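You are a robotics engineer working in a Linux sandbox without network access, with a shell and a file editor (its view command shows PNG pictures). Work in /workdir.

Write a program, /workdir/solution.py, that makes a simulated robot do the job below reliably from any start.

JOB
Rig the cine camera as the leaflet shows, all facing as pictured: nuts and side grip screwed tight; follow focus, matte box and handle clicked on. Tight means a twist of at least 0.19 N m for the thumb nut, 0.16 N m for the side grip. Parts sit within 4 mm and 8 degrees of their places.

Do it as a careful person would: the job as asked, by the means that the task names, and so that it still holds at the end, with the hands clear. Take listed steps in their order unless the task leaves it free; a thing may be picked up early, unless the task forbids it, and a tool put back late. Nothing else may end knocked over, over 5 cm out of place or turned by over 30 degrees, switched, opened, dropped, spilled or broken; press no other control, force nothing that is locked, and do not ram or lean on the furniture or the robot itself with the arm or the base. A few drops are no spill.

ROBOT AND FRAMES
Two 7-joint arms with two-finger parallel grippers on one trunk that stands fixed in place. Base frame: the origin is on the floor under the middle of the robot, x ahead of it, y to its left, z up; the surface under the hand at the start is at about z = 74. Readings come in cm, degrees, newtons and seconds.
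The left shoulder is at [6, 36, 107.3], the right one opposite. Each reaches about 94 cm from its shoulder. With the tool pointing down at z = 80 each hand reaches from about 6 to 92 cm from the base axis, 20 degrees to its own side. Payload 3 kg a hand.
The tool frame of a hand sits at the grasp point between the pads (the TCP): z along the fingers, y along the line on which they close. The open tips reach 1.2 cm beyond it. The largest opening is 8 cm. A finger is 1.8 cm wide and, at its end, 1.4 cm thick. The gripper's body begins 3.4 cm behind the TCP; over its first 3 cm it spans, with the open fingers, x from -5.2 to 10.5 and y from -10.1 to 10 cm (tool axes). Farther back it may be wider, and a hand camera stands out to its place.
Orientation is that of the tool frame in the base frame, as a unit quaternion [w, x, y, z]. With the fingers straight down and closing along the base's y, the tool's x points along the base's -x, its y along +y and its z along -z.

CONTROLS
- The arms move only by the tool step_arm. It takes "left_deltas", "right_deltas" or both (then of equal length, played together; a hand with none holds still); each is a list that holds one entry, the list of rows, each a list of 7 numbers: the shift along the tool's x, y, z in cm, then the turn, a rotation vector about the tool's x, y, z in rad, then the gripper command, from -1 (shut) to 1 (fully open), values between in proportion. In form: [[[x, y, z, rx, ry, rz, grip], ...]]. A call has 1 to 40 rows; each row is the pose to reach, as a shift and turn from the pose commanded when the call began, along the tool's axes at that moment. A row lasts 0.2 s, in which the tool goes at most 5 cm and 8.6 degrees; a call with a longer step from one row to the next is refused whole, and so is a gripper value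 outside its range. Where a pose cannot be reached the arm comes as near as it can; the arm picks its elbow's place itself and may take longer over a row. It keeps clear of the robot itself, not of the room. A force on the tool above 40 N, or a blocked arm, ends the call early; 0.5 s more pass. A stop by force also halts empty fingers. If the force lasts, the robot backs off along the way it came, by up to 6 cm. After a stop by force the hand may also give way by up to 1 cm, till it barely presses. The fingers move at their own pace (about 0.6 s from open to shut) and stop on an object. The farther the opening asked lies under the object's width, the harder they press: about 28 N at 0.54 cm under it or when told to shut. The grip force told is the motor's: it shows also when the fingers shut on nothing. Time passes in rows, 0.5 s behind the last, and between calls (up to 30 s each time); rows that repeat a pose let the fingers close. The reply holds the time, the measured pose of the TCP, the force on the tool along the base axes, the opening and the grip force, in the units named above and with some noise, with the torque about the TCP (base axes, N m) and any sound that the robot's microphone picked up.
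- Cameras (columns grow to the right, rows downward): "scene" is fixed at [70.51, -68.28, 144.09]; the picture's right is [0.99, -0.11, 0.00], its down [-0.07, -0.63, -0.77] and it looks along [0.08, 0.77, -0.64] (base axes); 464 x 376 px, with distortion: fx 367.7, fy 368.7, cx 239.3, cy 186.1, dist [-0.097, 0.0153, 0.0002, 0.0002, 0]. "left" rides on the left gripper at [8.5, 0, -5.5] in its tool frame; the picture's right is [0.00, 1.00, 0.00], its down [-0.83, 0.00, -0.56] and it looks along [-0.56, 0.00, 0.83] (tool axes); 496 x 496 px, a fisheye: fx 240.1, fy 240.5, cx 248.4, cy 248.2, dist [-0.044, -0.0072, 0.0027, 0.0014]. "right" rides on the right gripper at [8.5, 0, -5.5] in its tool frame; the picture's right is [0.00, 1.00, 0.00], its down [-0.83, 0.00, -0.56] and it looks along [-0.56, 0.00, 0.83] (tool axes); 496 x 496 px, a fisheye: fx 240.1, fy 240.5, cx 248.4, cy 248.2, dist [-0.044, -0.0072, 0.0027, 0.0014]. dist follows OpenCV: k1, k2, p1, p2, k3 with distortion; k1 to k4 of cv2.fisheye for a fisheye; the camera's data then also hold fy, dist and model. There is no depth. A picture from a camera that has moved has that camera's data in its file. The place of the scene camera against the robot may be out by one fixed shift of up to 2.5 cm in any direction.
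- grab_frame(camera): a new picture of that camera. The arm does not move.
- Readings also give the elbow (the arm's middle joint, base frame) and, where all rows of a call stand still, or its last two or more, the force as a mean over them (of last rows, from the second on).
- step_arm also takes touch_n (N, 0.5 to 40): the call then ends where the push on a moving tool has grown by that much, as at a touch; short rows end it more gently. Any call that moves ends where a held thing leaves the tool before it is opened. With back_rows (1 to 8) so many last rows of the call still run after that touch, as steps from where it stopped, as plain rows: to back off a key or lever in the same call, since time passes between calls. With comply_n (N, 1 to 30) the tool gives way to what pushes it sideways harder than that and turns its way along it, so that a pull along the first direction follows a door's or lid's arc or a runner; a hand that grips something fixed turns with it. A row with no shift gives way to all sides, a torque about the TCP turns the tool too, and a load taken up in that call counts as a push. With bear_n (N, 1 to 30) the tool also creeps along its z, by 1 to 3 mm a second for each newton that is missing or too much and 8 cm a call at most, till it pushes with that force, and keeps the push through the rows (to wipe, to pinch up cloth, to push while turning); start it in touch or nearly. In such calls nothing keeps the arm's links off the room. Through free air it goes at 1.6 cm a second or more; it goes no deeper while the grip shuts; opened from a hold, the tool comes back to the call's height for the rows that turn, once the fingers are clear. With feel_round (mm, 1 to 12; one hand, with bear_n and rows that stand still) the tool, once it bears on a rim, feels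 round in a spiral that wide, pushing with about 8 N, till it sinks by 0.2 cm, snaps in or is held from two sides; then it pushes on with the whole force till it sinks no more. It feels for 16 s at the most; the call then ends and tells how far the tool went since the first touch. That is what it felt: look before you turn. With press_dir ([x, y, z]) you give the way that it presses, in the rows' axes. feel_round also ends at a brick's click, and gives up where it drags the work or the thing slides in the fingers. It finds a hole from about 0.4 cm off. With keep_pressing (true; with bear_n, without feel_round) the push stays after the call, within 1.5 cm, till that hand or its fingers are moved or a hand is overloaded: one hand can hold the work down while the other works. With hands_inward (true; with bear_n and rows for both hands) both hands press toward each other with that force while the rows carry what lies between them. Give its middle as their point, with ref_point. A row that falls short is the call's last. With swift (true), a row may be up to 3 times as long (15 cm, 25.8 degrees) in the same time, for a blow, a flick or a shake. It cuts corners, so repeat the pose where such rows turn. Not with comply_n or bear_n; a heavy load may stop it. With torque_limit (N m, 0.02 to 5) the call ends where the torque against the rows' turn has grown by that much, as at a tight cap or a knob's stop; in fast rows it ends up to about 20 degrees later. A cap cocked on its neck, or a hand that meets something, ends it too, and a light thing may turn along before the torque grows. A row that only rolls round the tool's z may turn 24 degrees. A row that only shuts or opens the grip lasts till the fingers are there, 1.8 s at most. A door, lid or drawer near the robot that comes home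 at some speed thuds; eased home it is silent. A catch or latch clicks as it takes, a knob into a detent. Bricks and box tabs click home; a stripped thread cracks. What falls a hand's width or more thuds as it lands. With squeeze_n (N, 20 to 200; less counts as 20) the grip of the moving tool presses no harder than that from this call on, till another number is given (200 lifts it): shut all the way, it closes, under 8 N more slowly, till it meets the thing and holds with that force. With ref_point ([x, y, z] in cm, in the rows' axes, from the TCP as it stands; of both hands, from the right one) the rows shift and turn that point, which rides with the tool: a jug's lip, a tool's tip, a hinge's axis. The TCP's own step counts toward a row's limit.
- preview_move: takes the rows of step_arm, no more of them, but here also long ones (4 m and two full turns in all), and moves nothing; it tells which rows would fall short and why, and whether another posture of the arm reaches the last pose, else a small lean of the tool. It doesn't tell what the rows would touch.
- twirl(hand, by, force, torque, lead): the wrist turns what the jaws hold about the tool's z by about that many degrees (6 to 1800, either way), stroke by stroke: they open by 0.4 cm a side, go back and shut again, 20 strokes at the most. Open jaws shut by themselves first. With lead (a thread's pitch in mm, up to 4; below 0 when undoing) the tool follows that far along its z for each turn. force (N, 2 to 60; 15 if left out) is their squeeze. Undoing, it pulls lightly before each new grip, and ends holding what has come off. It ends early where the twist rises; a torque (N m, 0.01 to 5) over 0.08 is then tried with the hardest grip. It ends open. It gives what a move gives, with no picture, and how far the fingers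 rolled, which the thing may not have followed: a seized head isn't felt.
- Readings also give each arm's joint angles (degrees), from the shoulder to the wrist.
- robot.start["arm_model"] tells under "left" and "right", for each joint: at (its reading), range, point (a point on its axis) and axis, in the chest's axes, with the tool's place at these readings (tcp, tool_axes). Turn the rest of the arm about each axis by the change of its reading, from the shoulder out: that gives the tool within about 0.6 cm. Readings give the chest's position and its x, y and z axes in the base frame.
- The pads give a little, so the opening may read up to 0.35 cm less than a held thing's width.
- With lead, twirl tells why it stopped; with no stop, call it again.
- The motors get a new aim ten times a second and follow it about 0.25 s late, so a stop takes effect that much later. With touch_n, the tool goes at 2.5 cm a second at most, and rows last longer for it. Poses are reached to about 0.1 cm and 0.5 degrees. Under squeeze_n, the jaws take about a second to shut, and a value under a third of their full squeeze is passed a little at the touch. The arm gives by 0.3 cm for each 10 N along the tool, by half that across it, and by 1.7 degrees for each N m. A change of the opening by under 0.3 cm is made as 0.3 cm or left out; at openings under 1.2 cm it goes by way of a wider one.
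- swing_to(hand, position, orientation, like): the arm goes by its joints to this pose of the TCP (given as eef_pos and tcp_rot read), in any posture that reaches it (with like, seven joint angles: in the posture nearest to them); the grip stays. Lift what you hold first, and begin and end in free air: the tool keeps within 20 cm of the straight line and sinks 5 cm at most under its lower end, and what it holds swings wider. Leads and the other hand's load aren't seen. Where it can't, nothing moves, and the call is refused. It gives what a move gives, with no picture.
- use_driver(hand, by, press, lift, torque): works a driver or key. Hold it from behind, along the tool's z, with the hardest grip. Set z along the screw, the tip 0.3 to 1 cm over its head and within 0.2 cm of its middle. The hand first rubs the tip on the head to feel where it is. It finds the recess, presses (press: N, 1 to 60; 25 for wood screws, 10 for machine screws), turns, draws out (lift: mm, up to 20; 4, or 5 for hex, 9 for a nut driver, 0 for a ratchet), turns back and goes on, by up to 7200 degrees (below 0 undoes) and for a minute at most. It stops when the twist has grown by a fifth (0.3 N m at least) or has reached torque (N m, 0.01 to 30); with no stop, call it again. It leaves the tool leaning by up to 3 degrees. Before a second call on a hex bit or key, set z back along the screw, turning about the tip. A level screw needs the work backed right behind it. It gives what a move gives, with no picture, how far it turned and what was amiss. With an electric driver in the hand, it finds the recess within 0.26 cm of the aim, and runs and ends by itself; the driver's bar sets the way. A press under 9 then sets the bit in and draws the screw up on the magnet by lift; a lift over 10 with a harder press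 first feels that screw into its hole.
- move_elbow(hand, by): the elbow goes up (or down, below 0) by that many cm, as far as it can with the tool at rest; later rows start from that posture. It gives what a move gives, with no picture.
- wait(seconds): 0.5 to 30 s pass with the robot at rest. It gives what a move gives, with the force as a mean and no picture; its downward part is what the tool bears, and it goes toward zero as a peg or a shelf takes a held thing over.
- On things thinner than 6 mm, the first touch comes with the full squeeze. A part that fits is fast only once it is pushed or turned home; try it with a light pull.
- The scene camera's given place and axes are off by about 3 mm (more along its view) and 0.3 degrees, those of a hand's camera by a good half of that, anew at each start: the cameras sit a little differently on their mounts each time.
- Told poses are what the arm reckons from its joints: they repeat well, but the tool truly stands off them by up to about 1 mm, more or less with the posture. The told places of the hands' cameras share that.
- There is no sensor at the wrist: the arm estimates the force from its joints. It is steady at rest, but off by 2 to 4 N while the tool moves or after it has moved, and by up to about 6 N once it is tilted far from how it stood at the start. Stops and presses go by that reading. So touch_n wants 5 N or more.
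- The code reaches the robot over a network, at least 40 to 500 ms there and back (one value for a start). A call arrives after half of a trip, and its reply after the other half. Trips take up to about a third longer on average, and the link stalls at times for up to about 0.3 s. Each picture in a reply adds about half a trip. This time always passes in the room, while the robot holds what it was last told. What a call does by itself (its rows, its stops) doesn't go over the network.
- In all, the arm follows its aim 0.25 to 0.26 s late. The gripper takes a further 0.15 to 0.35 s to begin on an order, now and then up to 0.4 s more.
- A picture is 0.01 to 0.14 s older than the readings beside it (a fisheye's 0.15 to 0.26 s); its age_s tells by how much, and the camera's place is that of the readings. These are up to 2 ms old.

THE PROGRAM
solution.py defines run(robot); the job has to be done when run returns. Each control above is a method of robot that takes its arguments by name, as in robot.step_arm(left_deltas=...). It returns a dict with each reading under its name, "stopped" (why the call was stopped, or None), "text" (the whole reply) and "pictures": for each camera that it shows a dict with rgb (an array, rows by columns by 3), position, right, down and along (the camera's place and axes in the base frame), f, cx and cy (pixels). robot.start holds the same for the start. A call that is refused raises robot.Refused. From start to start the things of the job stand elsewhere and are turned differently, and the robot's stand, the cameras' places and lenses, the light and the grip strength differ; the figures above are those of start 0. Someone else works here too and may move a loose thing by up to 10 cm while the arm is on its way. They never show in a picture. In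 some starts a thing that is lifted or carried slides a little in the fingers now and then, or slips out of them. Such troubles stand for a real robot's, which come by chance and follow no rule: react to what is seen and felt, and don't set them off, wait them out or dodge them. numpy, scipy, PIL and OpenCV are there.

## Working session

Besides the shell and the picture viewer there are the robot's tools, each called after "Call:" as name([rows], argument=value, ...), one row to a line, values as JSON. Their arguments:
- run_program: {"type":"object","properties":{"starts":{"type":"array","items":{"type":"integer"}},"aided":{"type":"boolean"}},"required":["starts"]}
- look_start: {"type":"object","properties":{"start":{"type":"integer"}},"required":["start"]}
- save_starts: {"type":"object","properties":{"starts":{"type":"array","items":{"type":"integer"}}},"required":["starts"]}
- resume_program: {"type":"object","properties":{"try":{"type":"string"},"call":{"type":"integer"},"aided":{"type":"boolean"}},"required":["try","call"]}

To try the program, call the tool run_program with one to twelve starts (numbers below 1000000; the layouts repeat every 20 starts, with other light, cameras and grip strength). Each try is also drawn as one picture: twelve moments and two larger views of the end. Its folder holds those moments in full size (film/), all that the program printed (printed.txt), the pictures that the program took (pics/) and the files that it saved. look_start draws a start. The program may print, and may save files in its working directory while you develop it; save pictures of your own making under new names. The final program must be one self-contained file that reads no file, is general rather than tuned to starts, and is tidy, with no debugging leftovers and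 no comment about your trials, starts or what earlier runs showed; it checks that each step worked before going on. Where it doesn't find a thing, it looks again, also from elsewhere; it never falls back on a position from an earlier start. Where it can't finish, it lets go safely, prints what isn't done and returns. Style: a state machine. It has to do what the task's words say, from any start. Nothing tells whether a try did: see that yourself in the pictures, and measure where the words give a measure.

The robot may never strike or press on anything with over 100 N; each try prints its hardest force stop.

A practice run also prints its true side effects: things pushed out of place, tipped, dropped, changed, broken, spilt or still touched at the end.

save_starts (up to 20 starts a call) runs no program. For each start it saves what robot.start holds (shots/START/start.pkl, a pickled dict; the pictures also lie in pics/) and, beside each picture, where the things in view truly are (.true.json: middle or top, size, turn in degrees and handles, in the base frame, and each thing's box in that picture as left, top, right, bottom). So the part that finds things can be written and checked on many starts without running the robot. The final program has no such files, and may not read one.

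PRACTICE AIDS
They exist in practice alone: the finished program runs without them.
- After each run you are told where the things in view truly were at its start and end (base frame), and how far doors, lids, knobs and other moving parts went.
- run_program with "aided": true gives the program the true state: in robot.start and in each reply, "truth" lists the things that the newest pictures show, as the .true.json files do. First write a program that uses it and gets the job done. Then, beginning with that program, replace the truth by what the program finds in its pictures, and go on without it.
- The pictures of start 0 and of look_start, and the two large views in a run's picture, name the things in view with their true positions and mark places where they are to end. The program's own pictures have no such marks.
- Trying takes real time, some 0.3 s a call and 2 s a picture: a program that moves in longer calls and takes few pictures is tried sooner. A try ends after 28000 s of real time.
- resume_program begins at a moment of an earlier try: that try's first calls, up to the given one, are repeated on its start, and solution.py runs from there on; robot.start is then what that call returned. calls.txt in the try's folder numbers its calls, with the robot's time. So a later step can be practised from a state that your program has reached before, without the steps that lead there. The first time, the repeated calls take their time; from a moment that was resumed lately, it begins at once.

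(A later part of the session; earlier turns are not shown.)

```bash
cd /workdir && cat src/10_shape.py src/20_models.py src/30_view.py; cat dev/dbg.py dev/tolerant.py dev/mkdev.sh dev/lg.sh dev/st.py
```

```text
# ---------------------------------------------------------------- shapes

class Solid:
    """A convex body, lofted through rings of corners."""

    def __init__(self, rings, paint):
        rings = np.asarray(rings, float)
        levels, sides = rings.shape[:2]
        self.rings, self.paint = rings, paint
        self.corners = rings.reshape(-1, 3)
        self.centre = (self.corners.min(0) + self.corners.max(0)) / 2
        self.radius = np.linalg.norm(self.corners - self.centre, axis=1).max()
        ahead = np.roll(rings, -1, axis=1)
        walls = np.cross(ahead[1:] - rings[:-1], rings[1:] - ahead[:-1]).reshape(-1, 3)
        caps = np.cross(rings, ahead).sum(1)[[0, -1]]
        normals = unit(np.vstack([walls, caps]))
        anchors = np.vstack([rings[:-1].reshape(-1, 3), rings[0, 0], rings[-1, 0]])
        outward = np.sign(((anchors - self.corners.mean(0)) * normals).sum(1))
        self.normals = normals * outward[:, None]
        self.offsets = (self.normals * anchors).sum(1)
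        edges = []
        for level, side in itertools.product(range(levels), range(sides)):
            here = level * sides + side
            below = here - sides if level else len(walls)
            above = here if level < levels - 1 else len(walls) + 1
            edges.append((here, level * sides + (side + 1) % sides, below, above))
            if level < levels - 1:
                edges.append((here, here + sides, here, level * sides + (side - 1) % sides))
        self.edges = np.array(edges)

    def moved(self, by):
        return Solid(apply(by, self.rings), self.paint)

    def hit(self, origin, rays):
        """Distance along each ray to the body (inf for a miss), and the face met."""
        slope = rays @ self.normals.T
        slope[np.abs(slope) < 1e-9] = 1e-9
        reach = (self.offsets - self.normals @ origin) / slope
        entry = np.where(slope < 0, reach, -np.inf)
        face = entry.argmax(1)
        near = entry[np.arange(len(rays)), face]
        far = np.where(slope > 0, reach, np.inf).min(1)
        return np.where((near < far) & (near > 0), near, np.inf), face


class Shape:
    """A union of solids, with points spread along its edges."""

    def __init__(self, solids, spacing=0.25):
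        self.solids = solids
        self.corners = np.vstack([s.corners for s in solids])
        self.low, self.high = self.corners.min(0), self.corners.max(0)
        self.centre = (self.low + self.high) / 2
        self.radius = np.linalg.norm(self.corners - self.centre, axis=1).max()
        ends, faces, owner, first = [], [], [], 0
        for k, solid in enumerate(solids):
            ends.append(solid.edges[:, :2] + first)
            faces.append(solid.normals[solid.edges[:, 2:]])
            owner += [k] * len(solid.edges)
            first += len(solid.corners)
        ends = np.vstack(ends)
        span = self.corners[ends[:, 1]] - self.corners[ends[:, 0]]
        counts = np.maximum(1, np.round(np.linalg.norm(span, axis=1) / spacing)).astype(int)
        edge = np.repeat(np.arange(len(ends)), counts)
        self.ends = ends[edge]
        self.share = np.concatenate([(np.arange(n) + 0.5) / n for n in counts])[:, None]
        self.points = self.corners[self.ends[:, 0]] + self.share * span[edge]
        self.tangents = unit(span[edge])
        self.faces = np.vstack(faces)[edge]
        self.sharp = (self.faces[:, 0] * self.faces[:, 1]).sum(1) < 0.8
        self.owner = np.array(owner)[edge]
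        wire = np.vstack([self.corners, self.points, [solid.corners.mean(0) for solid in solids]])
        self.wire = wire[np.unique(np.round(wire / 0.4), axis=0, return_index=True)[1]]
        self.normals = np.vstack([s.normals for s in solids])
        self.offsets = np.concatenate([s.offsets for s in solids])
        self.firsts = np.cumsum([0] + [len(s.offsets) for s in solids[:-1]])

    def about(self, point):
        """The same shape with its origin at the point."""
        return Shape([solid.moved(pose(-point)) for solid in self.solids], 0.15)

    def distance(self, points, most):
        """How near the points come to the shape (below 0: inside), up to `most`."""
        points = points[((points > self.low - most) & (points < self.high + most)).all(1)]
        if not len(points):
            return most
        return min(most, np.maximum.reduceat(points @ self.normals.T - self.offsets, self.firsts, axis=1).min())


def box(x0, x1, y0, y1, z0, z1, paint):
    return Solid([[(x0, y0, z), (x1, y0, z), (x1, y1, z), (x0, y1, z)] for z in (z0, z1)], paint)


def lathe(axis, u, v, profile, paint, sides=20):
    """A body of revolution; u and v place its axis, profile lists (height, radius)."""
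    angle = (np.arange(sides) + 0.5) * 2 * np.pi / sides
    grow = 2 / (1 + np.cos(np.pi / sides))
    order = {"x": [2, 0, 1], "y": [0, 2, 1], "z": [0, 1, 2]}[axis]
    rings = [np.c_[u + grow * r * np.cos(angle), v + grow * r * np.sin(angle), np.full(sides, h)]
             for h, r in profile]
    return Solid(np.array(rings)[..., order], paint)


def rod(axis, u, v, h0, h1, radius, paint, sides=20):
    return lathe(axis, u, v, [(h0, radius), (h1, radius)], paint, sides)


def prism(axis, outline, h0, h1, paint):
    order = {"x": [2, 0, 1], "y": [0, 2, 1], "z": [0, 1, 2]}[axis]
    return Solid(np.array([[(*p, h) for p in outline] for h in (h0, h1)])[..., order], paint)


def cast(bodies, origin, rays):
    """Trace rays through (shape, pose) pairs: depth, body, solid, normal and paint met."""
    depth = np.full(len(rays), np.inf)
    body, part, paint = (np.full(len(rays), -1) for _ in range(3))
    normal = np.zeros_like(rays)

    def passing(centre, radius, start, directions):
        to = centre - start
        return directions @ to > np.sqrt(to @ to - radius ** 2) if to @ to > radius ** 2 \
            else np.ones(len(directions), bool)

    for b, (shape, place) in enumerate(bodies):
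        near = np.flatnonzero(passing(apply(place, shape.centre), shape.radius, origin, rays))
        if not len(near):
            continue
        start, local = apply(inverse(place), origin), rays[near] @ place[:3, :3]
        for k, solid in enumerate(shape.solids):
            some = np.flatnonzero(passing(solid.centre, solid.radius, start, local))
            if not len(some):
                continue
            reach, face = solid.hit(start, local[some])
            closer = reach < depth[near[some]]
            at = near[some[closer]]
            depth[at], body[at], part[at], paint[at] = reach[closer], b, k, solid.paint
            normal[at] = solid.normals[face[closer]] @ place[:3, :3].T
    return depth, body, part, normal, paint


def clearance(movers, others, most=2.0):
    """The least gap between two lists of (shape, pose), up to `most`."""
    if not others:
        return most
    centres = np.array([apply(place, shape.centre) for shape, place in others])
    radii = np.array([shape.radius for shape, _ in others])
    for shape, place in movers:
        gaps = np.linalg.norm(centres - apply(place, shape.centre), axis=1) - radii - shape.radius
        for k in np.flatnonzero(gaps < max(most, 0)):
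            other, where = others[k]
            relative = inverse(where) @ place
            reach = max(most, 0.01)
            most = min(most, other.distance(apply(relative, shape.wire), reach),
                       shape.distance(apply(inverse(relative), other.wire), reach))
    return most


def lowest(bodies):
    return min(apply(place, shape.corners)[:, 2].min() for shape, place in bodies)


# ---------------------------------------------------------------- the parts
# All parts share the rig's axes: the lens looks along -x, the side grip is at -y.

BLACK, SLATE, GREY, WHITE, STEEL, RED, BLUE, ORANGE, TEAL, HOLE, WOOD, GLASS, SCREEN, FINGER, GROUND = range(15)
BOTH = (-1, 1)
SKIN = 1 / 100


def rod_base():
    solids = [box(-10.5, 13.38, -4.97, 4.97, 0.25, 0.98, SLATE),
              box(9.37, 12.5, -9.08, -4.97, 0.25, 0.98, SLATE),
              rod("z", 10.96, -7.5, 0.98, 2.2, 0.3, STEEL, 12),
              box(-2.1, 7.01, -5.38, 5.38, 0.98, 3.97, BLACK),
              box(8.25, 12.98, -3.96, 3.96, 0.98, 3.97, BLACK)]
    for s in BOTH:
        solids += [rod("x", s * 3.0, 2.58, -13.02, -2.1, 0.73, STEEL, 16),
                   rod("x", s * 3.0, 2.58, 7.01, 13.4, 0.73, STEEL, 16),
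                   box(-10, 13, s * 3.5, s * 4.5, 0, 0.25, BLACK),
                   rod("z", 4.83, s * 4.2, 3.97, 13.05, 0.29, STEEL, 12),
                   box(-1.63, 6.53, s * 2.85, s * 3.2, 3.97, 4.4, BLACK),
                   box(8.63, 12.6, s * 2.8, s * 3.14, 3.97, 5.37, BLUE)]
        solids += [rod("x", s * 3.0, 2.58, x - 0.15, x + 0.15, 1.0, RED, 16) for x in (-10.99, -8.55, -5.97, -3.52)]
    solids += [box(-1.95, -1.63, -3.2, 3.2, 3.97, 4.4, BLACK), box(6.53, 6.85, -3.2, 3.2, 3.97, 4.4, BLACK),
               box(8.27, 8.63, -3.14, 3.14, 3.97, 5.37, BLUE), box(12.6, 12.96, -3.14, 3.14, 3.97, 5.37, BLUE)]
    return solids


def follow_focus():
    return [box(-0.88, 0.88, -4.62, 4.58, 1.55, 2.35, BLACK),
            box(-0.88, 0.88, 3.8, 4.58, 0, 1.55, BLACK),
            box(-0.88, 0.88, -2.2, 2.2, 0, 1.55, BLACK),
            box(-0.88, 0.88, -4.62, -3.8, 0, 1.55, BLACK),
            box(-1.35, 1.35, -5.97, -4.62, 0, 4.52, BLACK),
            rod("y", 0, 2.61, -6.41, -5.97, 2.09, WHITE),
            rod("y", 0, 2.61, -7.7, -6.41, 1.57, BLACK),
            rod("y", 0, 2.61, -7.75, -7.7, 0.8, RED),
            rod("x", -3.55, 4.2, -0.41, 0.41, 1.05, BLUE),
            box(-0.46, 0.46, -4.62, -3.6, 2.35, 4.37, BLACK)]


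def cine_camera():
    return [box(-4.0, 4.0, -2.73, 2.73, 0, 6.98, WHITE),
            rod("x", 0, 3.73, -8.35, -4.0, 2.39, BLACK), rod("x", 0, 3.73, -8.73, -8.35, 2.4, RED),
            rod("x", 0, 3.73, -9.35, -8.73, 2.39, BLACK), rod("y", -2.0, 2.45, -2.81, -2.73, 0.44, RED, 12)]


def matte_box():
    solids = [box(-0.91, 2.65, -4.39, 4.39, 2.3, 2.63, BLACK),
              prism("z", [(-0.91, -4.39), (-2.5, -5.47), (-2.5, 5.47), (-0.91, 4.39)], 2.3, 2.63, BLACK),
              box(-2.5, -0.91, -5.18, 5.18, 10.36, 10.6, BLACK),
              box(-2.33, -1.89, -4.45, 4.45, 10.6, 10.64, WHITE),
              box(0.01, 1.75, -2.2, 2.2, 0, 2.3, BLACK)]
    for s in BOTH:
        solids += [box(-0.91, 2.65, s * 3.84, s * 4.39, 2.63, 10.6, BLACK),
                   prism("z", [(-0.91, s * 4.39), (-2.5, s * 5.47), (-2.52, s * 5.3), (-0.91, s * 4.03)],
                         2.63, 10.36, BLACK),
                   box(0.01, 1.75, s * 3.83, s * 4.59, 0, 2.3, BLACK)]
        solids += [box(x0, x1, s * 3.26, s * 3.84, 2.63, 10.6, BLACK)
                   for x0, x1 in ((-0.91, -0.32), (0.29, 1.47), (2.09, 2.65))]
    return solids


def filter_frame(paint):
    return [box(-0.3, 0.3, -3.79, 3.79, 0, 0.95, paint), box(-0.3, 0.3, -3.79, 3.79, 7.02, 7.97, paint),
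            box(-0.3, 0.3, -3.79, -2.97, 0.95, 7.02, paint), box(-0.3, 0.3, 2.97, 3.79, 0.95, 7.02, paint),
            box(-0.3, 0.3, -1.27, 1.27, 7.97, 10.39, paint), box(-1 / 10, 1 / 10, -2.97, 2.97, 0.95, 7.02, GLASS)]


def battery():
    return [box(-1.88, 1.88, -2.68, 2.68, 0, 5.05, BLACK), box(-1.88, 1.88, -2.68, 2.68, 5.05, 7.15, BLUE)]


def top_plate():
    solids = [box(-3.49, 3.49, -5.29, 5.29, 0, 0.77, SLATE),
              box(1.6, 2.6, -0.5, 0.5, 0.77, 1.7, STEEL), box(-2.7, -1.71, 3.5, 4.5, 0.77, 1.7, STEEL)]
    return solids + [rod("z", 2.1, s * 4.2, 0.77, 0.77 + SKIN, 0.36, HOLE, 12) for s in BOTH]


def cage_post():
    return [rod("z", 0, 0, 0, 7.19, 0.78, RED), rod("z", 0, 0, 7.19, 7.19 + SKIN, 0.38, HOLE, 12)]


def thumb_nut():
    return [rod("z", 0, 0, 0, 0.41, 0.7, STEEL), rod("z", 0, 0, 0.41, 1.45, 1.25, WHITE),
            rod("z", 0, 0, 1.45, 1.45 + SKIN, 0.33, HOLE, 12)]


def side_grip():
    return [rod("z", 0, 0, 0, 1.47, 1.28, STEEL),
            lathe("z", 0, 0, [(1.47, 1.29), (2.9, 1.52), (7.0, 1.53), (8.55, 1.33), (8.8, 1.07)], WOOD)]


def microphone():
    return [box(-1.09, 1.09, -1.09, 1.09, 0, 1.99, BLACK), rod("x", 0, 2.8, -0.88, 2.9, 0.95, GREY),
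            lathe("x", 0, 2.8, [(-3.65, 0.85), (-3.33, 1.14), (-0.88, 1.14)], BLACK)]


def top_handle():
    return [box(-1.09, 1.09, -1.09, 1.09, 0, 3.28, BLACK), box(-1.66, 1.52, -1.03, 1.03, 3.28, 4.98, BLACK),
            box(-6.87, -1.66, -1.08, 1.08, 3.28, 4.98, WOOD), box(-7.39, -6.87, -1.03, 1.03, 3.28, 4.98, BLACK),
            box(-0.5, 0.5, -0.5, 0.5, 4.98, 5.92, STEEL)]


def field_monitor():
    return [box(-1.1, 1.1, -1.1, 1.1, 0, 1.66, BLACK), box(-0.78, 0.78, -4.36, 4.36, 1.66, 7.15, BLACK),
            box(0.78, 0.78 + SKIN, -3.88, 3.88, 3.19, 6.66, SCREEN)]


def finger(side):
    """One finger, with its gripping face at y = 0."""
    def bent(outline, half, paint):
        return prism("x", [(side * y, z) for y, z in outline], -half, half, paint)

    return [bent([(0.03, 1.19), (0.89, 1.19), (0.89, -0.49), (0.03, -0.49)], 0.93, BLACK),
            bent([(0.89, 1.19), (1.39, 1.19), (1.39, -0.49), (0.89, -0.49)], 0.95, FINGER),
            bent([(0.89, -0.49), (1.39, -0.49), (2.64, -2.55), (1.86, -2.55)], 1.02, FINGER),
            bent([(1.0, -2.55), (2.64, -2.55), (2.64, -3.4), (1.0, -3.4)], 1.02, FINGER)]


def palm():
    """The gripper's body, wrist and camera in the tool frame."""
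    def ring(half_x, half_y, z):
        return [(-half_x, -half_y, z), (half_x, -half_y, z), (half_x, half_y, z), (-half_x, half_y, z)]

    return [Solid([ring(1.8, 9.9, -3.4), ring(2.1, 10.2, -4.5), ring(3.0, 10.2, -11.2)], FINGER),
            box(-5.3, -3.0, -1.8, 1.8, -8.4, -4.4, FINGER),
            prism("y", [(8.9, -5.0), (10.7, -6.5), (9.4, -8.6), (3.0, -10.4), (3.0, -9.0)], -1.4, 1.4, FINGER),
            rod("z", 0, 0, -30, -11.2, 4.7, FINGER, 8),
            prism("z", [(4, 0), (8.5, 4.5), (4.5, 9.3), (0, 4)], -16, -11.3, FINGER)]


TRAY_FLOOR = Shape([box(-14.0, 14.0, -12.0, 12.0, 0, 0.4, GREY)], 2.0)
TRAY_RIM = Shape([solid for s in BOTH for solid in (box(s * 13.65, s * 14.0, -12.0, 12.0, 0, 1.1, STEEL),
                                                    box(-13.65, 13.65, s * 11.65, s * 12.0, 0, 1.1, STEEL))], 0.4)
PALM = Shape(palm(), 0.4)
FINGERS = [Shape(finger(side), 0.15) for side in BOTH]


def gripper(tool, opening):
    """The hand as (shape, pose) pairs."""
    return [(PALM, tool)] + [(shape, tool @ pose((0, side * opening / 2, 0))) for side, shape in zip(BOTH, FINGERS)]


# ---------------------------------------------------------------- pictures

# Each paint against the bare table, in log units: lightness of top and side faces,
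# the spread of lightness, red minus green, blue minus green.
TONES = np.array([[-0.95, -1.25, 0.30, -0.03, 0.07], [-0.58, -0.76, 0.22, -0.04, 0.07],
                  [-0.22, -0.35, 0.18, -0.05, 0.09], [0.15, -0.20, 0.22, -0.05, 0.06],
                  [-0.02, -0.30, 0.35, -0.03, 0.06], [-0.72, -1.15, 0.35, 1.00, -0.07],
                  [-0.45, -0.75, 0.30, -0.36, 0.55], [-0.45, -0.85, 0.30, 0.55, -0.57],
                  [-0.37, -0.85, 0.30, -0.85, 0.02], [-0.90, -0.90, 0.80, 0.00, 0.05],
                  [-0.60, -0.84, 0.20, 0.24, -0.15], [-0.85, -0.85, 0.50, 0.00, 0.00],
                  [-0.70, -0.70, 0.60, 0.00, 0.00], [0.10, 0.10, 0.25, -0.06, 0.10]])


def mismatch(tones, paint, upward=0.5):
    """How unlike a paint the given tones are, in standard deviations squared."""
    top, side, spread, red, blue = np.moveaxis(TONES[np.minimum(paint, FINGER)], -1, 0)
    hue = np.stack([red, blue], -1)
    vivid = np.linalg.norm(hue, axis=-1)
    off = tones[..., 1:] - hue
    paler = (off * unit(hue)).sum(-1)
    error = ((tones[..., 0] - side - upward * (top - side)) / spread) ** 2 \
        + (paler / (0.03 + 0.25 * vivid)) ** 2 + ((off ** 2).sum(-1) - paler ** 2) / (0.05 + 0.08 * vivid) ** 2
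    return np.where(np.isin(paint, (HOLE, GLASS, SCREEN, GROUND)), 1.0, error)


class View:
    """One picture with its camera.  `place` has the columns right, down, along."""

    def __init__(self, picture):
        self.place = pose(picture["position"], Rotation.from_matrix(
            np.array([picture["right"], picture["down"], picture["along"]], float).T).as_matrix())
        self.focal = np.array([picture["f"], picture.get("fy", picture["f"])])
        self.middle = np.array([picture["cx"], picture["cy"]]) - 0.5
        self.dist = np.asarray(picture["dist"], float)
        self.rgb = np.asarray(picture["rgb"], np.float32)
        self.white = np.full(3, 170, np.float32)
        self.bodies = []

    def moved(self, by):
        """The same picture, with its camera and all that it hides carried by a pose."""
        view = copy.copy(self)
        view.place = by @ self.place
        view.bodies = [(shape, by @ place) for shape, place in self.bodies]
        return view

    def bend(self, angle):
        a2, k = angle * angle, self.dist
        return 1 + a2 * (k[0] + a2 * (k[1] + a2 * (k[2] + a2 * k[3])))

    def project(self, points):
        c = (points - self.place[:3, 3]) @ self.place[:3, :3]
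        off = np.hypot(c[..., 0], c[..., 1]) + 1e-9
        angle = np.arctan2(off, c[..., 2])
        return c[..., :2] * (angle * self.bend(np.minimum(angle, 1.3)) / off)[..., None] * self.focal + self.middle

    def rays(self, pixels):
        flat = (pixels - self.middle) / self.focal
        off = np.hypot(flat[..., 0], flat[..., 1]) + 1e-9
        angle = off
        for _ in range(6):
            angle = off / self.bend(np.minimum(angle, 1.3))
        c = np.concatenate([flat * (np.sin(angle) / off)[..., None], np.cos(angle)[..., None]], -1)
        return c @ self.place[:3, :3].T

    def shows(self, pixels, margin=0):
        return np.linalg.norm(pixels - self.middle, axis=-1) < 238 - margin

    def sees(self, point):
        """Whether the point lies in the picture, and not behind a hand."""
        eye = self.place[:3, 3]
        return self.shows(self.project(point), 12) and cast(self.bodies, eye, unit([point - eye]))[1][0] < 0

    def balance(self, others, ground=None):
        """Take the table's colour as white: what its bare part shows or, with no map yet, the commonest light one."""
        eye = self.place[:3, 3]
        pixels = np.indices((80, 66)).reshape(2, -1).T * 6.0 + 10
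        pixels = pixels[self.shows(pixels, 20) & (self.rays(pixels)[:, 2] < -0.35)]
        pixels = pixels[cast(self.bodies + others, eye, self.rays(pixels))[1] < 0]
        if len(pixels) < 50:
            return
        rays = self.rays(pixels)
        logs = np.log(self.sample(cv2.blur(self.rgb, (3, 3)), pixels[None])[0] + 8)
        table = logs.mean(1) >= np.percentile(logs.mean(1), 65)
        if ground:
            bare = ground.room[ground.grid.index(eye + rays * (TABLE - eye[2]) / rays[:, 2:])] > 1
            table = bare if bare.sum() > 50 else table
        self.white = np.float32(np.exp(np.median(logs[table], 0)) - 8)

    def sample(self, image, pixels):
        grid = pixels.reshape(-1, pixels.shape[-2], 2).astype(np.float32)
        out = cv2.remap(image, grid[..., 0], grid[..., 1], cv2.INTER_LINEAR, borderMode=cv2.BORDER_REPLICATE)
        return out.reshape(pixels.shape[:-1] + image.shape[2:])

    def tones(self, rgb):
        logs = np.log(rgb / self.white + 0.08)
        return np.stack([logs.mean(-1), logs[..., 0] - logs[..., 1], logs[..., 2] - logs[..., 1]], -1)


class Outline:
    """The edge points of a body that a view shows, and the paint on either side of each."""

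    def __init__(self, view, shape, place, others, most=400):
        eye = view.place[:3, 3]
        sight = shape.points - apply(inverse(place), eye)
        facing = np.einsum("nkj,nj->nk", shape.faces, sight) < 0
        rim = facing[:, 0] != facing[:, 1]
        across = np.linalg.norm(np.cross(unit(sight), shape.tangents), axis=1)
        index = np.flatnonzero((rim | (shape.sharp & facing[:, 0])) & (across > 0.2))
        index = index[view.shows(view.project(apply(place, shape.points[index])), 4)]
        if len(index) > 3 * most:
            index = index[np.linspace(0, len(index) - 1, 3 * most).astype(int)]
        points = apply(place, shape.points[index])
        pixels = view.project(points)
        along = unit(view.project(points + 0.01 * shape.tangents[index] @ place[:3, :3].T) - pixels)
        normals = along[:, ::-1] * [1, -1]
        rays = view.rays(np.concatenate([pixels, pixels - 1.3 * normals, pixels + 1.3 * normals]))
        depth, body, part, normal, paint = (
            a.reshape(3, len(index), *a.shape[1:]) for a in cast([(shape, place)] + others, eye, rays))
        own = (body == 0) & (part == shape.owner[index])
        distance = np.linalg.norm(points - eye, axis=1)
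        depth = np.minimum(depth, 1e3)
        bent = (normal[1] * normal[2]).sum(1) < 0.8
        stepped = (np.abs(depth[1] - depth[2]) > 0.6) & ((body[1] != body[2]) | (part[1] != part[2]))
        keep = (depth[0] > distance - 0.06) & (own[1] | own[2]) & ((paint[1] != paint[2]) | bent | stepped) \
            & ~((body[1:] > 0) & (depth[1:] < distance - 0.3)).any(0)
        keep = np.flatnonzero(keep)
        if len(keep) > most:
            keep = keep[np.linspace(0, len(keep) - 1, most).astype(int)]
        self.index, self.points = index[keep], shape.points[index[keep]]
        self.pixels, self.normals = pixels[keep], normals[keep]
        self.paints = np.where(paint[1:, keep] < 0, GROUND, paint[1:, keep]).T




# ---- development wrapper
import pickle, time, traceback
DBG = dict(views=[], truth=[], t0=time.process_time())
_log = open('log.txt', 'w')
_print = print
def print(*a):
    _print(*a, file=_log, flush=True)
    if not str(a[0]).startswith(' ') and not re.match('[A-Z_]{4,}[: ]', str(a[0])) or str(a[0]).startswith('SETB'): _print(*a)
def _now(job): return job.link.reading['t']
_call = Link.call
def call(self, control, **a):
    r = _call(self, control, **a); DBG['n'] = DBG.get('n', 0) + 1
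    for t in r.get('truth') or []:
        DBG['truth'] = [u for u in DBG['truth'] if not (u['name'] == t['name'] and (t['name'] not in ('thumb nut', 'cage post') or u.get('_n') != DBG['n'])) ] + [dict(t, _n=DBG['n'])]
    if control != 'grab_frame':
        h = a.get('hand') or ('left' if 'left_deltas' in a else 'right')
        rows = a.get(h + '_deltas', [[]])[0]; o = {k: (np.round(v, 2).tolist() if k == 'press_dir' else v) for k, v in a.items() if 'deltas' not in k}
        extra = ' | '.join(l for l in r['text'].split('\n') if l and not re.match(r'(t|left_[\w ]+|right_[\w ]+|chest \w+):|\w+ joints allow', l))
        print('   #%d t%.0f %s n%d %s -> %s w%.2f F%s %s' % (DBG['n'], r['t'], h[0], len(rows), o or '', np.round(r[h + '_eef_pos'], 2).tolist(), r[h + '_grip_width'], np.round(r[h + '_wrist_force']).astype(int).tolist(), 'Tz%.2f yaw%.0f ' % (r[h + '_ft_torque'][2], heading(pose(rot=Rotation.from_quat(np.roll(r[h + '_tcp_rot'], -1)).as_matrix()))) + extra[:400]))
    return r
Link.call = call
def _err(part, place):
    if place is None or not DBG['truth']: return ''
    key = TRUE_NAMES[{'teal filter': 'teal filter frame', 'orange filter': 'orange filter frame', 'battery': 'brick battery', 'microphone': 'camera microphone'}.get(part.name, part.name)]
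    c = apply(place, TRUE_CENTRE[key]); best = None
    for t in DBG['truth']:
        if TRUE_NAMES.get(t['name']) == key and t['_n'] >= DBG['n'] - 1:
            d = c - t['centre']
            if best is None or np.linalg.norm(d) < np.linalg.norm(best[0]): best = d, t
    if best is None: return ''
    return 'ERR %s yaw %.1f tilt %.1f/%.1f' % (np.round(best[0], 2).tolist(), wrap(heading(place) - best[1]['yaw']) if part.kind.fold == 1 else 0, tilt(place), best[1]['tilt'])
_init = Fit.__init__
def init(self, *a):
    _init(self, *a); DBG.setdefault('fits', []).append(self); DBG['fits'] = DBG['fits'][-4:]
Fit.__init__ = init
_look = Scene.look
def look(self, hand):
    v = _look(self, hand); k = len(DBG['views']); DBG['views'].append(k)
    pickle.dump(dict(rgb=v.rgb.astype(np.uint8), place=v.place, tool=v.tool, focal=v.focal, middle=v.middle, dist=v.dist, white=v.white, hands=[(h.tool, h.opening) for h in self.hands], side=hand.side,
                     parts=[p.place for p in self.parts], mounted=[p.mounted for p in self.parts], hold=self.hold and (self.parts.index(self.hold.part), self.hold.place, self.hold.hand.side),
                     truth=[t for t in DBG['truth'] if t['_n'] == DBG['n']]), open('view%03d.pkl' % k, 'wb'))
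    print('   #%d view %d %s' % (DBG['n'], k, hand.side)); return v
Scene.look = look
def _wrap(name, what):
    f = getattr(Scene, name)
    def g(self, *a):
        DBG['fits'] = []; part, before = what(self, a); r = f(self, *a)
        after = r.place if name == 'fit' else self.hold.where() if name == 'refit_held' else part.place
        if not DBG.get('quiet'):
            tw = twist_between(before, after)
            print('     %s %s %s moved %s %s %s' % (name, part.name, ' '.join('%.2f' % f.score + ('*%.2f' % f.agreement if hasattr(f, 'agreement') else '') for f in DBG['fits']), np.round(tw[:3], 2).tolist(), np.round(np.degrees(tw[3:]), 1).tolist(), _err(part, after)))
        return r
    setattr(Scene, name, g)
_wrap('refit_rig', lambda s, a: (s.base, s.base.place)); _wrap('fit', lambda s, a: (a[0], a[1])); _wrap('refit_held', lambda s, a: (s.hold.part, s.hold.where()))
_stock = Scene.take_stock
def stock(self, views):
    DBG['quiet'] = True
    try: _stock(self, views)
    finally: DBG['quiet'] = False
    print('     stock', ', '.join('%s %s' % (p.name, None if p.place is None else '%s/%.0f/%.0f' % (np.round(p.place[:3, 3], 1).tolist(), heading(p.place), tilt(p.place))) for p in self.parts if not p.mounted))
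Scene.take_stock = stock
def _state(name):
    f = getattr(Job, name)
    def g(self):
        if name not in ('choose', 'bring', 'plan'): print('%s: %s t%.0f cpu%.0f' % (name.upper(), self.part.name, _now(self), time.process_time() - DBG['t0']))
        if name == 'choose' and 'STOP' in globals() and STOP(self): return None
        r = f(self); m = self.move
        if name == 'plan' and m:
            p = self.part; print('PLAN %s %s p%d %s lean %.0f/%.0f op %.1f/%.1f goal %s %.0f' % (p.name, m.hand.side, p.kind.pinches.index(m.pinch), 'mount' if m.mounts else 'MOVE', lean(p.place @ m.grip), lean(m.goal @ m.grip), m.opening, m.parting, np.round(m.goal[:3, 3], 1), heading(m.goal)))
        if name in ('insert', 'click', 'screw') and self.scene.hold: print('     height %.2f' % self.height())
        return r
    setattr(Job, name, g)
for _n in [n for n, f in vars(Job).items() if callable(f) and f.__code__.co_argcount == 1 and n not in ('run', 'check_hold', 'height', 'seated')]: _state(_n)
def run(robot):
    job = Job(robot)
    try: job.run()
    except Exception: print(traceback.format_exc())
    print('SETBACKS', {p.name: p.setbacks for p in job.scene.parts if p.setbacks}, 't %.0f cpu %.0f views %d' % (_now(job), time.process_time() - DBG['t0'], len(DBG['views'])))
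# data-gathering: never doubt a release; go on after a screw that doesn't end
_release = Job.release
def release(self):
    try: return _release(self)
    except Trouble as t:
        if self.scene.hold: raise
        print('(ignored) %s: %s' % (self.part.name, t)); self.part.place, self.part.mounted = self.move.goal, True; return self.choose
Job.release = release
_screw = Job.screw
def screw(self):
    try: return _screw(self)
    except Trouble as t:
        if 'tight' not in str(t): raise
        print('(ignored) %s: %s' % (self.part.name, t)); return self.release
Job.screw = screw
cd /workdir; ./mk.sh src/*.py dev/truth.py dev/dbg.py "$@"; sed -i "s/self.part.setbacks <= 8/self.part.setbacks <= ${LIMIT:-3}/" solution.py
#!/bin/bash
# lg.sh START [from-regex] [lines]
d=$(ls -d /workdir/runs/*_start$1 | tail -1); [[ $1 == *_* ]] && d=/workdir/runs/$1; f=$d/log.txt; [ -f $f ] || f=$d/printed.txt
sed -E 's/(left|right) joints allow a turn[^|]*\|? ?//; s/the force on the tool changed by as much[^|]*/TOUCH/' $f | awk -v p="${2:-.}" -v n="${3:-100000}" '!s&&$0~p{s=1} s&&c++<n' | cut -c1-${W:-260}
import sys,re,glob
for a in sys.argv[1:]:
    d=sorted(glob.glob(f'/workdir/runs/{a}' if '_' in a else f'/workdir/runs/*_start{a}'))[-1]; L=open(d+'/log.txt').read().split('\n'); on=False
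    g=lambda l:(float(re.search(r'Tz(\S+)',l)[1]),int(re.search(r'yaw(\S+)',l)[1]),re.search(r'F(\[.*?\])',l)[1],re.search(r' w(\S+)',l)[1])
    for i,l in enumerate(L):
        if l.startswith('SCREW'): print('\n',a,l,L[i-1].strip(),L[i+1].split()[0])
        if 'torque_limit' in l:
            b,c,e=g(L[i-1]),g(l),g(L[i+1]); print('  [%+.2f %+.2f %+.2f d%+.2f %d°%s]'%(b[0],c[0],e[0],c[0]-e[0],(b[1]-c[1])%360,'S' if 'stopped' in l else ''),end='')
print()
```

```bash
cd /workdir && ls runs | tail -20; python3 dev/st.py 25 26 31; grep -h -o "|.*" runs/021_start*/log.txt | sed -E 's/[-0-9.]+/N/g' | sort | uniq -c | sort -rn | head -30 | cut -c1-420
```

```text
018_start28
018_start29
018_start30
018_start32
018_start33
018_start35
018_start38
018_start39
019_start21
019_start22
019_start24
019_start39
020_start21
020_start22
020_start24
020_start39
021_start25
021_start26
021_start27
021_start31

 25 SCREW: side grip t194 cpu26 height 0.51 #77
  [+0.11 +0.04 +0.16 d-0.12 125°]  [-0.01 -0.09 -0.06 d-0.03 125°]  [-0.25 +0.07 +0.04 d+0.03 24°S]  [-0.11 +0.12 +0.13 d-0.01 84°S]
 25 SCREW: thumb nut t526 cpu35 height 0.67 #225
  [+0.13 -0.02 +0.04 d-0.06 110°]  [+0.03 +0.29 +0.30 d-0.01 110°]  [-0.11 +0.14 +0.12 d+0.02 67°S]  [+0.00 +0.06 +0.06 d+0.00 111°]  [+0.12 +0.11 +0.07 d+0.04 110°]  [+0.10 -0.06 -0.04 d-0.02 110°]  [+0.11 +0.07 +0.13 d-0.06 110°]  [+0.06 +0.09 +0.05 d+0.04 110°]  [+0.05 -0.21 -0.19 d-0.02 110°]  [+0.16 -0.11 -0.11 d+0.00 110°]  [-0.01 -0.14 -0.12 d-0.02 110°]  [-0.14 -0.04 -0.03 d-0.01 110°]  [+0.18 +0.05 +0.10 d-0.05 110°]  [-0.17 +0.04 +0.05 d-0.01 110°]  [+0.02 -0.25 -0.23 d-0.02 110°]  [-0.07 -0.05 -0.07 d+0.02 110°]  [-0.01 -0.13 -0.03 d-0.10 110°]  [+0.06 +0.00 +0.03 d-0.03 110°]  [-0.10 +0.19 +0.05 d+0.14 111°]  [-0.04 -0.15 -0.20 d+0.05 110°]
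 25 SCREW: thumb nut t727 cpu36 height 0.67 #321
  [-0.01 -0.06 -0.05 d-0.01 39°]  [+0.00 -0.02 +0.12 d-0.14 41°]  [+0.12 +0.06 +0.08 d-0.02 41°]  [-0.01 -0.02 +0.01 d-0.03 40°]  [-0.09 -0.06 -0.04 d-0.02 41°]  [-0.08 -0.06 -0.05 d-0.01 40°]  [-0.05 -0.09 +0.05 d-0.14 40°]  [-0.20 -0.19 -0.20 d+0.01 40°]  [+0.10 +0.10 -0.02 d+0.12 41°]  [-0.10 -0.20 -0.24 d+0.04 41°]  [-0.19 -0.11 +0.03 d-0.14 39°]  [-0.30 -0.14 -0.15 d+0.01 37°S]  [-0.14 +0.09 +0.10 d-0.01 40°]  [-0.02 +0.11 +0.13 d-0.02 41°]  [-0.01 -0.01 -0.06 d+0.05 41°]  [-0.18 -0.03 -0.02 d-0.01 39°]  [-0.16 -0.08 +0.00 d-0.08 41°]  [-0.03 -0.09 -0.05 d-0.04 41°]  [-0.10 +0.07 +0.12 d-0.05 41°]  [-0.05 -0.17 -0.24 d+0.07 41°]  [-0.12 -0.08 -0.20 d+0.12 41°]  [-0.09 +0.02 -0.10 d+0.12 41°]  [-0.07 -0.15 -0.07 d-0.08 40°]  [-0.10 +0.04 +0.02 d+0.02 41°]  [-0.13 -0.07 -0.09 d+0.02 40°]  [-0.09 -0.07 -0.01 d-0.06 41°]  [-0.06 -0.05 -0.11 d+0.06 41°]  [-0.15 +0.00 +0.06 d-0.06 40°]  [-0.15 -0.20 -0.04 d-0.16 40°]  [-0.10 +0.02 +0.04 d-0.02 39°]  [-0.01 -0.04 -0.01 d-0.03 41°]  [-0.06 +0.11 +0.03 d+0.08 39°]  [-0.09 +0.00 -0.03 d+0.03 40°]  [-0.09 -0.05 -0.02 d-0.03 40°]  [-0.10 -0.11 -0.08 d-0.03 40°]  [+0.06 -0.15 -0.26 d+0.11 40°]  [+0.02 -0.05 -0.19 d+0.14 40°]  [-0.08 -0.14 -0.11 d-0.03 40°]  [+0.01 -0.18 -0.06 d-0.12 40°]  [-0.04 -0.01 -0.08 d+0.07 40°]  [-0.08 -0.09 -0.07 d-0.02 40°]  [-0.15 +0.06 -0.11 d+0.17 40°]  [+0.09 +0.04 +0.03 d+0.01 39°]  [-0.03 +0.05 -0.03 d+0.08 40°]  [+0.05 -0.11 -0.08 d-0.03 40°]  [+0.07 -0.01 -0.04 d+0.03 39°]  [+0.05 -0.19 -0.21 d+0.02 40°]  [+0.00 -0.03 -0.05 d+0.02 39°]
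 26 SCREW: side grip t179 cpu31 height 0.49 #77
  [+0.02 -0.22 +0.03 d-0.25 125°]  [+0.00 +0.18 +0.06 d+0.12 126°]  [+0.00 +0.04 +0.13 d-0.09 125°]  [-0.01 +0.00 -0.09 d+0.09 126°]  [-0.04 +0.03 +0.08 d-0.05 125°]  [-0.08 -0.04 -0.09 d+0.05 126°]  [+0.03 -0.06 -0.03 d-0.03 124°]  [-0.04 +0.01 -0.04 d+0.05 126°]  [-0.14 -0.06 -0.08 d+0.02 125°]  [-0.10 +0.00 -0.01 d+0.01 126°]  [-0.03 -0.07 -0.05 d-0.02 125°]  [-0.10 -0.25 -0.02 d-0.23 52°S]  [-0.02 -0.31 -0.06 d-0.25 6°S]
 26 SCREW: thumb nut t582 cpu43 height 0.63 #286
  [-0.03 -0.05 -0.01 d-0.04 111°]  [-0.12 +0.03 +0.00 d+0.03 111°]  [+0.06 -0.16 -0.11 d-0.05 111°]  [+0.02 -0.01 +0.01 d-0.02 111°]  [+0.01 -0.03 +0.01 d-0.04 110°]  [-0.01 -0.04 -0.03 d-0.01 111°]  [+0.03 -0.01 -0.05 d+0.04 111°]  [+0.04 -0.06 +0.05 d-0.11 111°]  [+0.12 -0.08 -0.07 d-0.01 111°]  [-0.05 -0.11 -0.13 d+0.02 111°]  [+0.13 -0.07 -0.04 d-0.03 110°]  [-0.07 -0.04 -0.02 d-0.02 111°]  [+0.02 -0.08 -0.10 d+0.02 111°]  [+0.01 +0.00 -0.01 d+0.01 111°]  [+0.10 -0.04 -0.02 d-0.02 111°]  [+0.04 +0.03 -0.04 d+0.07 111°]  [+0.03 -0.08 -0.04 d-0.04 110°]  [+0.04 +0.12 +0.00 d+0.12 111°]  [-0.08 +0.08 +0.09 d-0.01 111°]  [+0.04 +0.22 +0.00 d+0.22 98°S]
 26 SCREW: thumb nut t754 cpu44 height 0.63 #382
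  [-0.06 -0.02 +0.02 d-0.04 60°]  [-0.16 +0.05 +0.04 d+0.01 60°]  [-0.02 +0.01 +0.06 d-0.05 60°]  [+0.02 +0.05 +0.03 d+0.02 60°]  [-0.03 +0.03 +0.03 d+0.00 60°]  [-0.01 +0.01 +0.04 d-0.03 60°]  [+0.11 -0.05 -0.06 d+0.01 60°]  [+0.02 -0.09 -0.13 d+0.04 60°]  [-0.06 -0.08 -0.06 d-0.02 60°]  [-0.02 -0.07 -0.07 d+0.00 60°]  [+0.10 +0.11 +0.14 d-0.03 60°]  [-0.15 +0.02 +0.09 d-0.07 60°]  [-0.07 +0.04 +0.02 d+0.02 60°]  [+0.00 -0.22 -0.02 d-0.20 60°]  [+0.08 +0.07 -0.06 d+0.13 60°]  [+0.01 -0.03 +0.04 d-0.07 60°]  [+0.12 -0.15 -0.12 d-0.03 60°]  [-0.03 -0.07 +0.06 d-0.13 60°]  [-0.08 +0.02 +0.05 d-0.03 60°]  [+0.00 +0.03 +0.04 d-0.01 60°]  [-0.05 -0.15 -0.15 d+0.00 60°]  [+0.02 +0.07 -0.01 d+0.08 60°]  [-0.07 +0.02 +0.08 d-0.06 60°]  [-0.01 -0.05 +0.05 d-0.10 60°]  [-0.08 +0.03 +0.07 d-0.04 60°]  [+0.02 +0.03 +0.01 d+0.02 60°]  [-0.09 -0.03 -0.09 d+0.06 60°]  [+0.01 -0.12 -0.08 d-0.04 60°]  [-0.06 +0.02 +0.04 d-0.02 60°]  [-0.10 -0.08 +0.01 d-0.09 60°]  [-0.03 -0.04 -0.02 d-0.02 60°]  [-0.05 -0.06 +0.01 d-0.07 60°]  [-0.01 -0.13 -0.10 d-0.03 60°]  [-0.05 -0.16 +0.00 d-0.16 60°]
 31 SCREW: side grip t187 cpu26 height 0.51 #78
  [-0.13 -0.24 -0.05 d-0.19 125°]  [-0.04 -0.17 -0.11 d-0.06 126°]  [-0.20 +0.02 -0.01 d+0.03 125°]  [-0.03 -0.03 -0.08 d+0.05 125°]  [-0.18 -0.06 -0.09 d+0.03 125°]  [-0.05 -0.06 -0.07 d+0.01 126°]  [-0.05 -0.15 -0.05 d-0.10 125°]  [-0.19 +0.05 -0.02 d+0.07 125°]  [-0.10 -0.12 -0.09 d-0.03 126°]  [-0.13 -0.03 -0.06 d+0.03 125°]  [-0.09 -0.12 -0.02 d-0.10 126°]  [-0.12 -0.11 -0.04 d-0.07 62°S]  [-0.20 -0.20 -0.06 d-0.14 4°S]
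 31 SCREW: thumb nut t633 cpu38 height 0.69 #302
  [-0.21 -0.14 -0.20 d+0.06 110°]  [-0.07 -0.09 -0.04 d-0.05 110°]  [-0.08 -0.10 -0.11 d+0.01 110°]  [-0.01 -0.02 +0.04 d-0.06 110°]  [-0.10 -0.13 -0.13 d+0.00 110°]  [-0.13 -0.14 -0.18 d+0.04 110°]  [-0.08 -0.16 -0.09 d-0.07 110°]  [-0.04 -0.04 -0.02 d-0.02 110°]  [-0.10 -0.10 -0.21 d+0.11 110°]  [-0.08 -0.17 -0.14 d-0.03 110°]  [-0.11 +0.04 -0.14 d+0.18 110°]  [-0.07 -0.08 -0.09 d+0.01 110°]  [-0.21 -0.03 -0.01 d-0.02 110°]  [-0.14 -0.04 -0.04 d+0.00 110°]  [-0.05 -0.15 -0.17 d+0.02 110°]  [-0.14 -0.04 -0.04 d+0.00 110°]  [-0.05 -0.05 -0.01 d-0.04 110°]  [-0.10 -0.02 +0.02 d-0.04 110°]  [-0.15 -0.09 -0.13 d+0.04 110°]  [-0.13 -0.31 -0.19 d-0.12 92°S]
 31 SCREW: thumb nut t817 cpu39 height 0.67 #398
  [-0.10 -0.06 -0.14 d+0.08 70°]  [-0.09 -0.20 -0.18 d-0.02 70°]  [-0.10 -0.31 -0.28 d-0.03 70°]  [-0.07 -0.13 -0.11 d-0.02 70°]  [-0.12 +0.06 +0.02 d+0.04 70°]  [-0.15 -0.10 -0.11 d+0.01 70°]  [-0.19 -0.07 -0.10 d+0.03 70°]  [-0.13 -0.10 -0.07 d-0.03 70°]  [+0.02 -0.13 -0.11 d-0.02 70°]  [-0.16 -0.13 -0.11 d-0.02 70°]  [-0.08 +0.08 +0.10 d-0.02 70°]  [+0.00 -0.18 -0.17 d-0.01 70°]  [-0.07 -0.14 -0.15 d+0.01 70°]  [-0.14 -0.09 -0.08 d-0.01 70°]  [-0.07 -0.12 -0.09 d-0.03 70°]  [-0.05 +0.01 -0.02 d+0.03 70°]  [-0.09 -0.01 +0.00 d-0.01 70°]  [-0.22 -0.16 -0.20 d+0.04 70°]  [-0.11 -0.20 -0.18 d-0.02 70°]  [-0.17 -0.10 -0.06 d-0.04 70°]  [+0.00 -0.09 -0.02 d-0.07 70°]  [+0.02 -0.11 -0.14 d+0.03 70°]  [-0.08 -0.08 -0.06 d-0.02 70°]  [-0.15 -0.12 -0.13 d+0.01 70°]  [-0.09 -0.16 -0.18 d+0.02 70°]  [-0.07 +0.01 +0.08 d-0.07 70°]  [-0.13 +0.11 +0.08 d+0.03 70°]  [-0.05 -0.14 -0.14 d+0.00 70°]  [-0.01 +0.07 +0.07 d+0.00 70°]  [-0.19 +0.03 +0.05 d-0.02 70°]
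     11 | stopped in row N (right hand): it sank and bears again, or is held from two sides; the commanded pose is now the measured one
      2 | stopped in row N (left hand): it sank and bears again, or is held from two sides; the commanded pose is now the measured one
      1 | stopped in row N (right hand): the force on the tool passed its limit at N N (the readings are from after the stop); the commanded pose is now the measured one
      1 | stopped in row N (left hand): the force on the tool changed by as much as was asked; the commanded pose now lies on the row's line, as far along as the tool got
      1 | heard: snap | stopped in row N (right hand): it sank and bears again, or is held from two sides; the commanded pose is now the measured one
      1 | heard: snap | stopped in row N (left hand): it sank and bears again, or is held from two sides; the commanded pose is now the measured one
```

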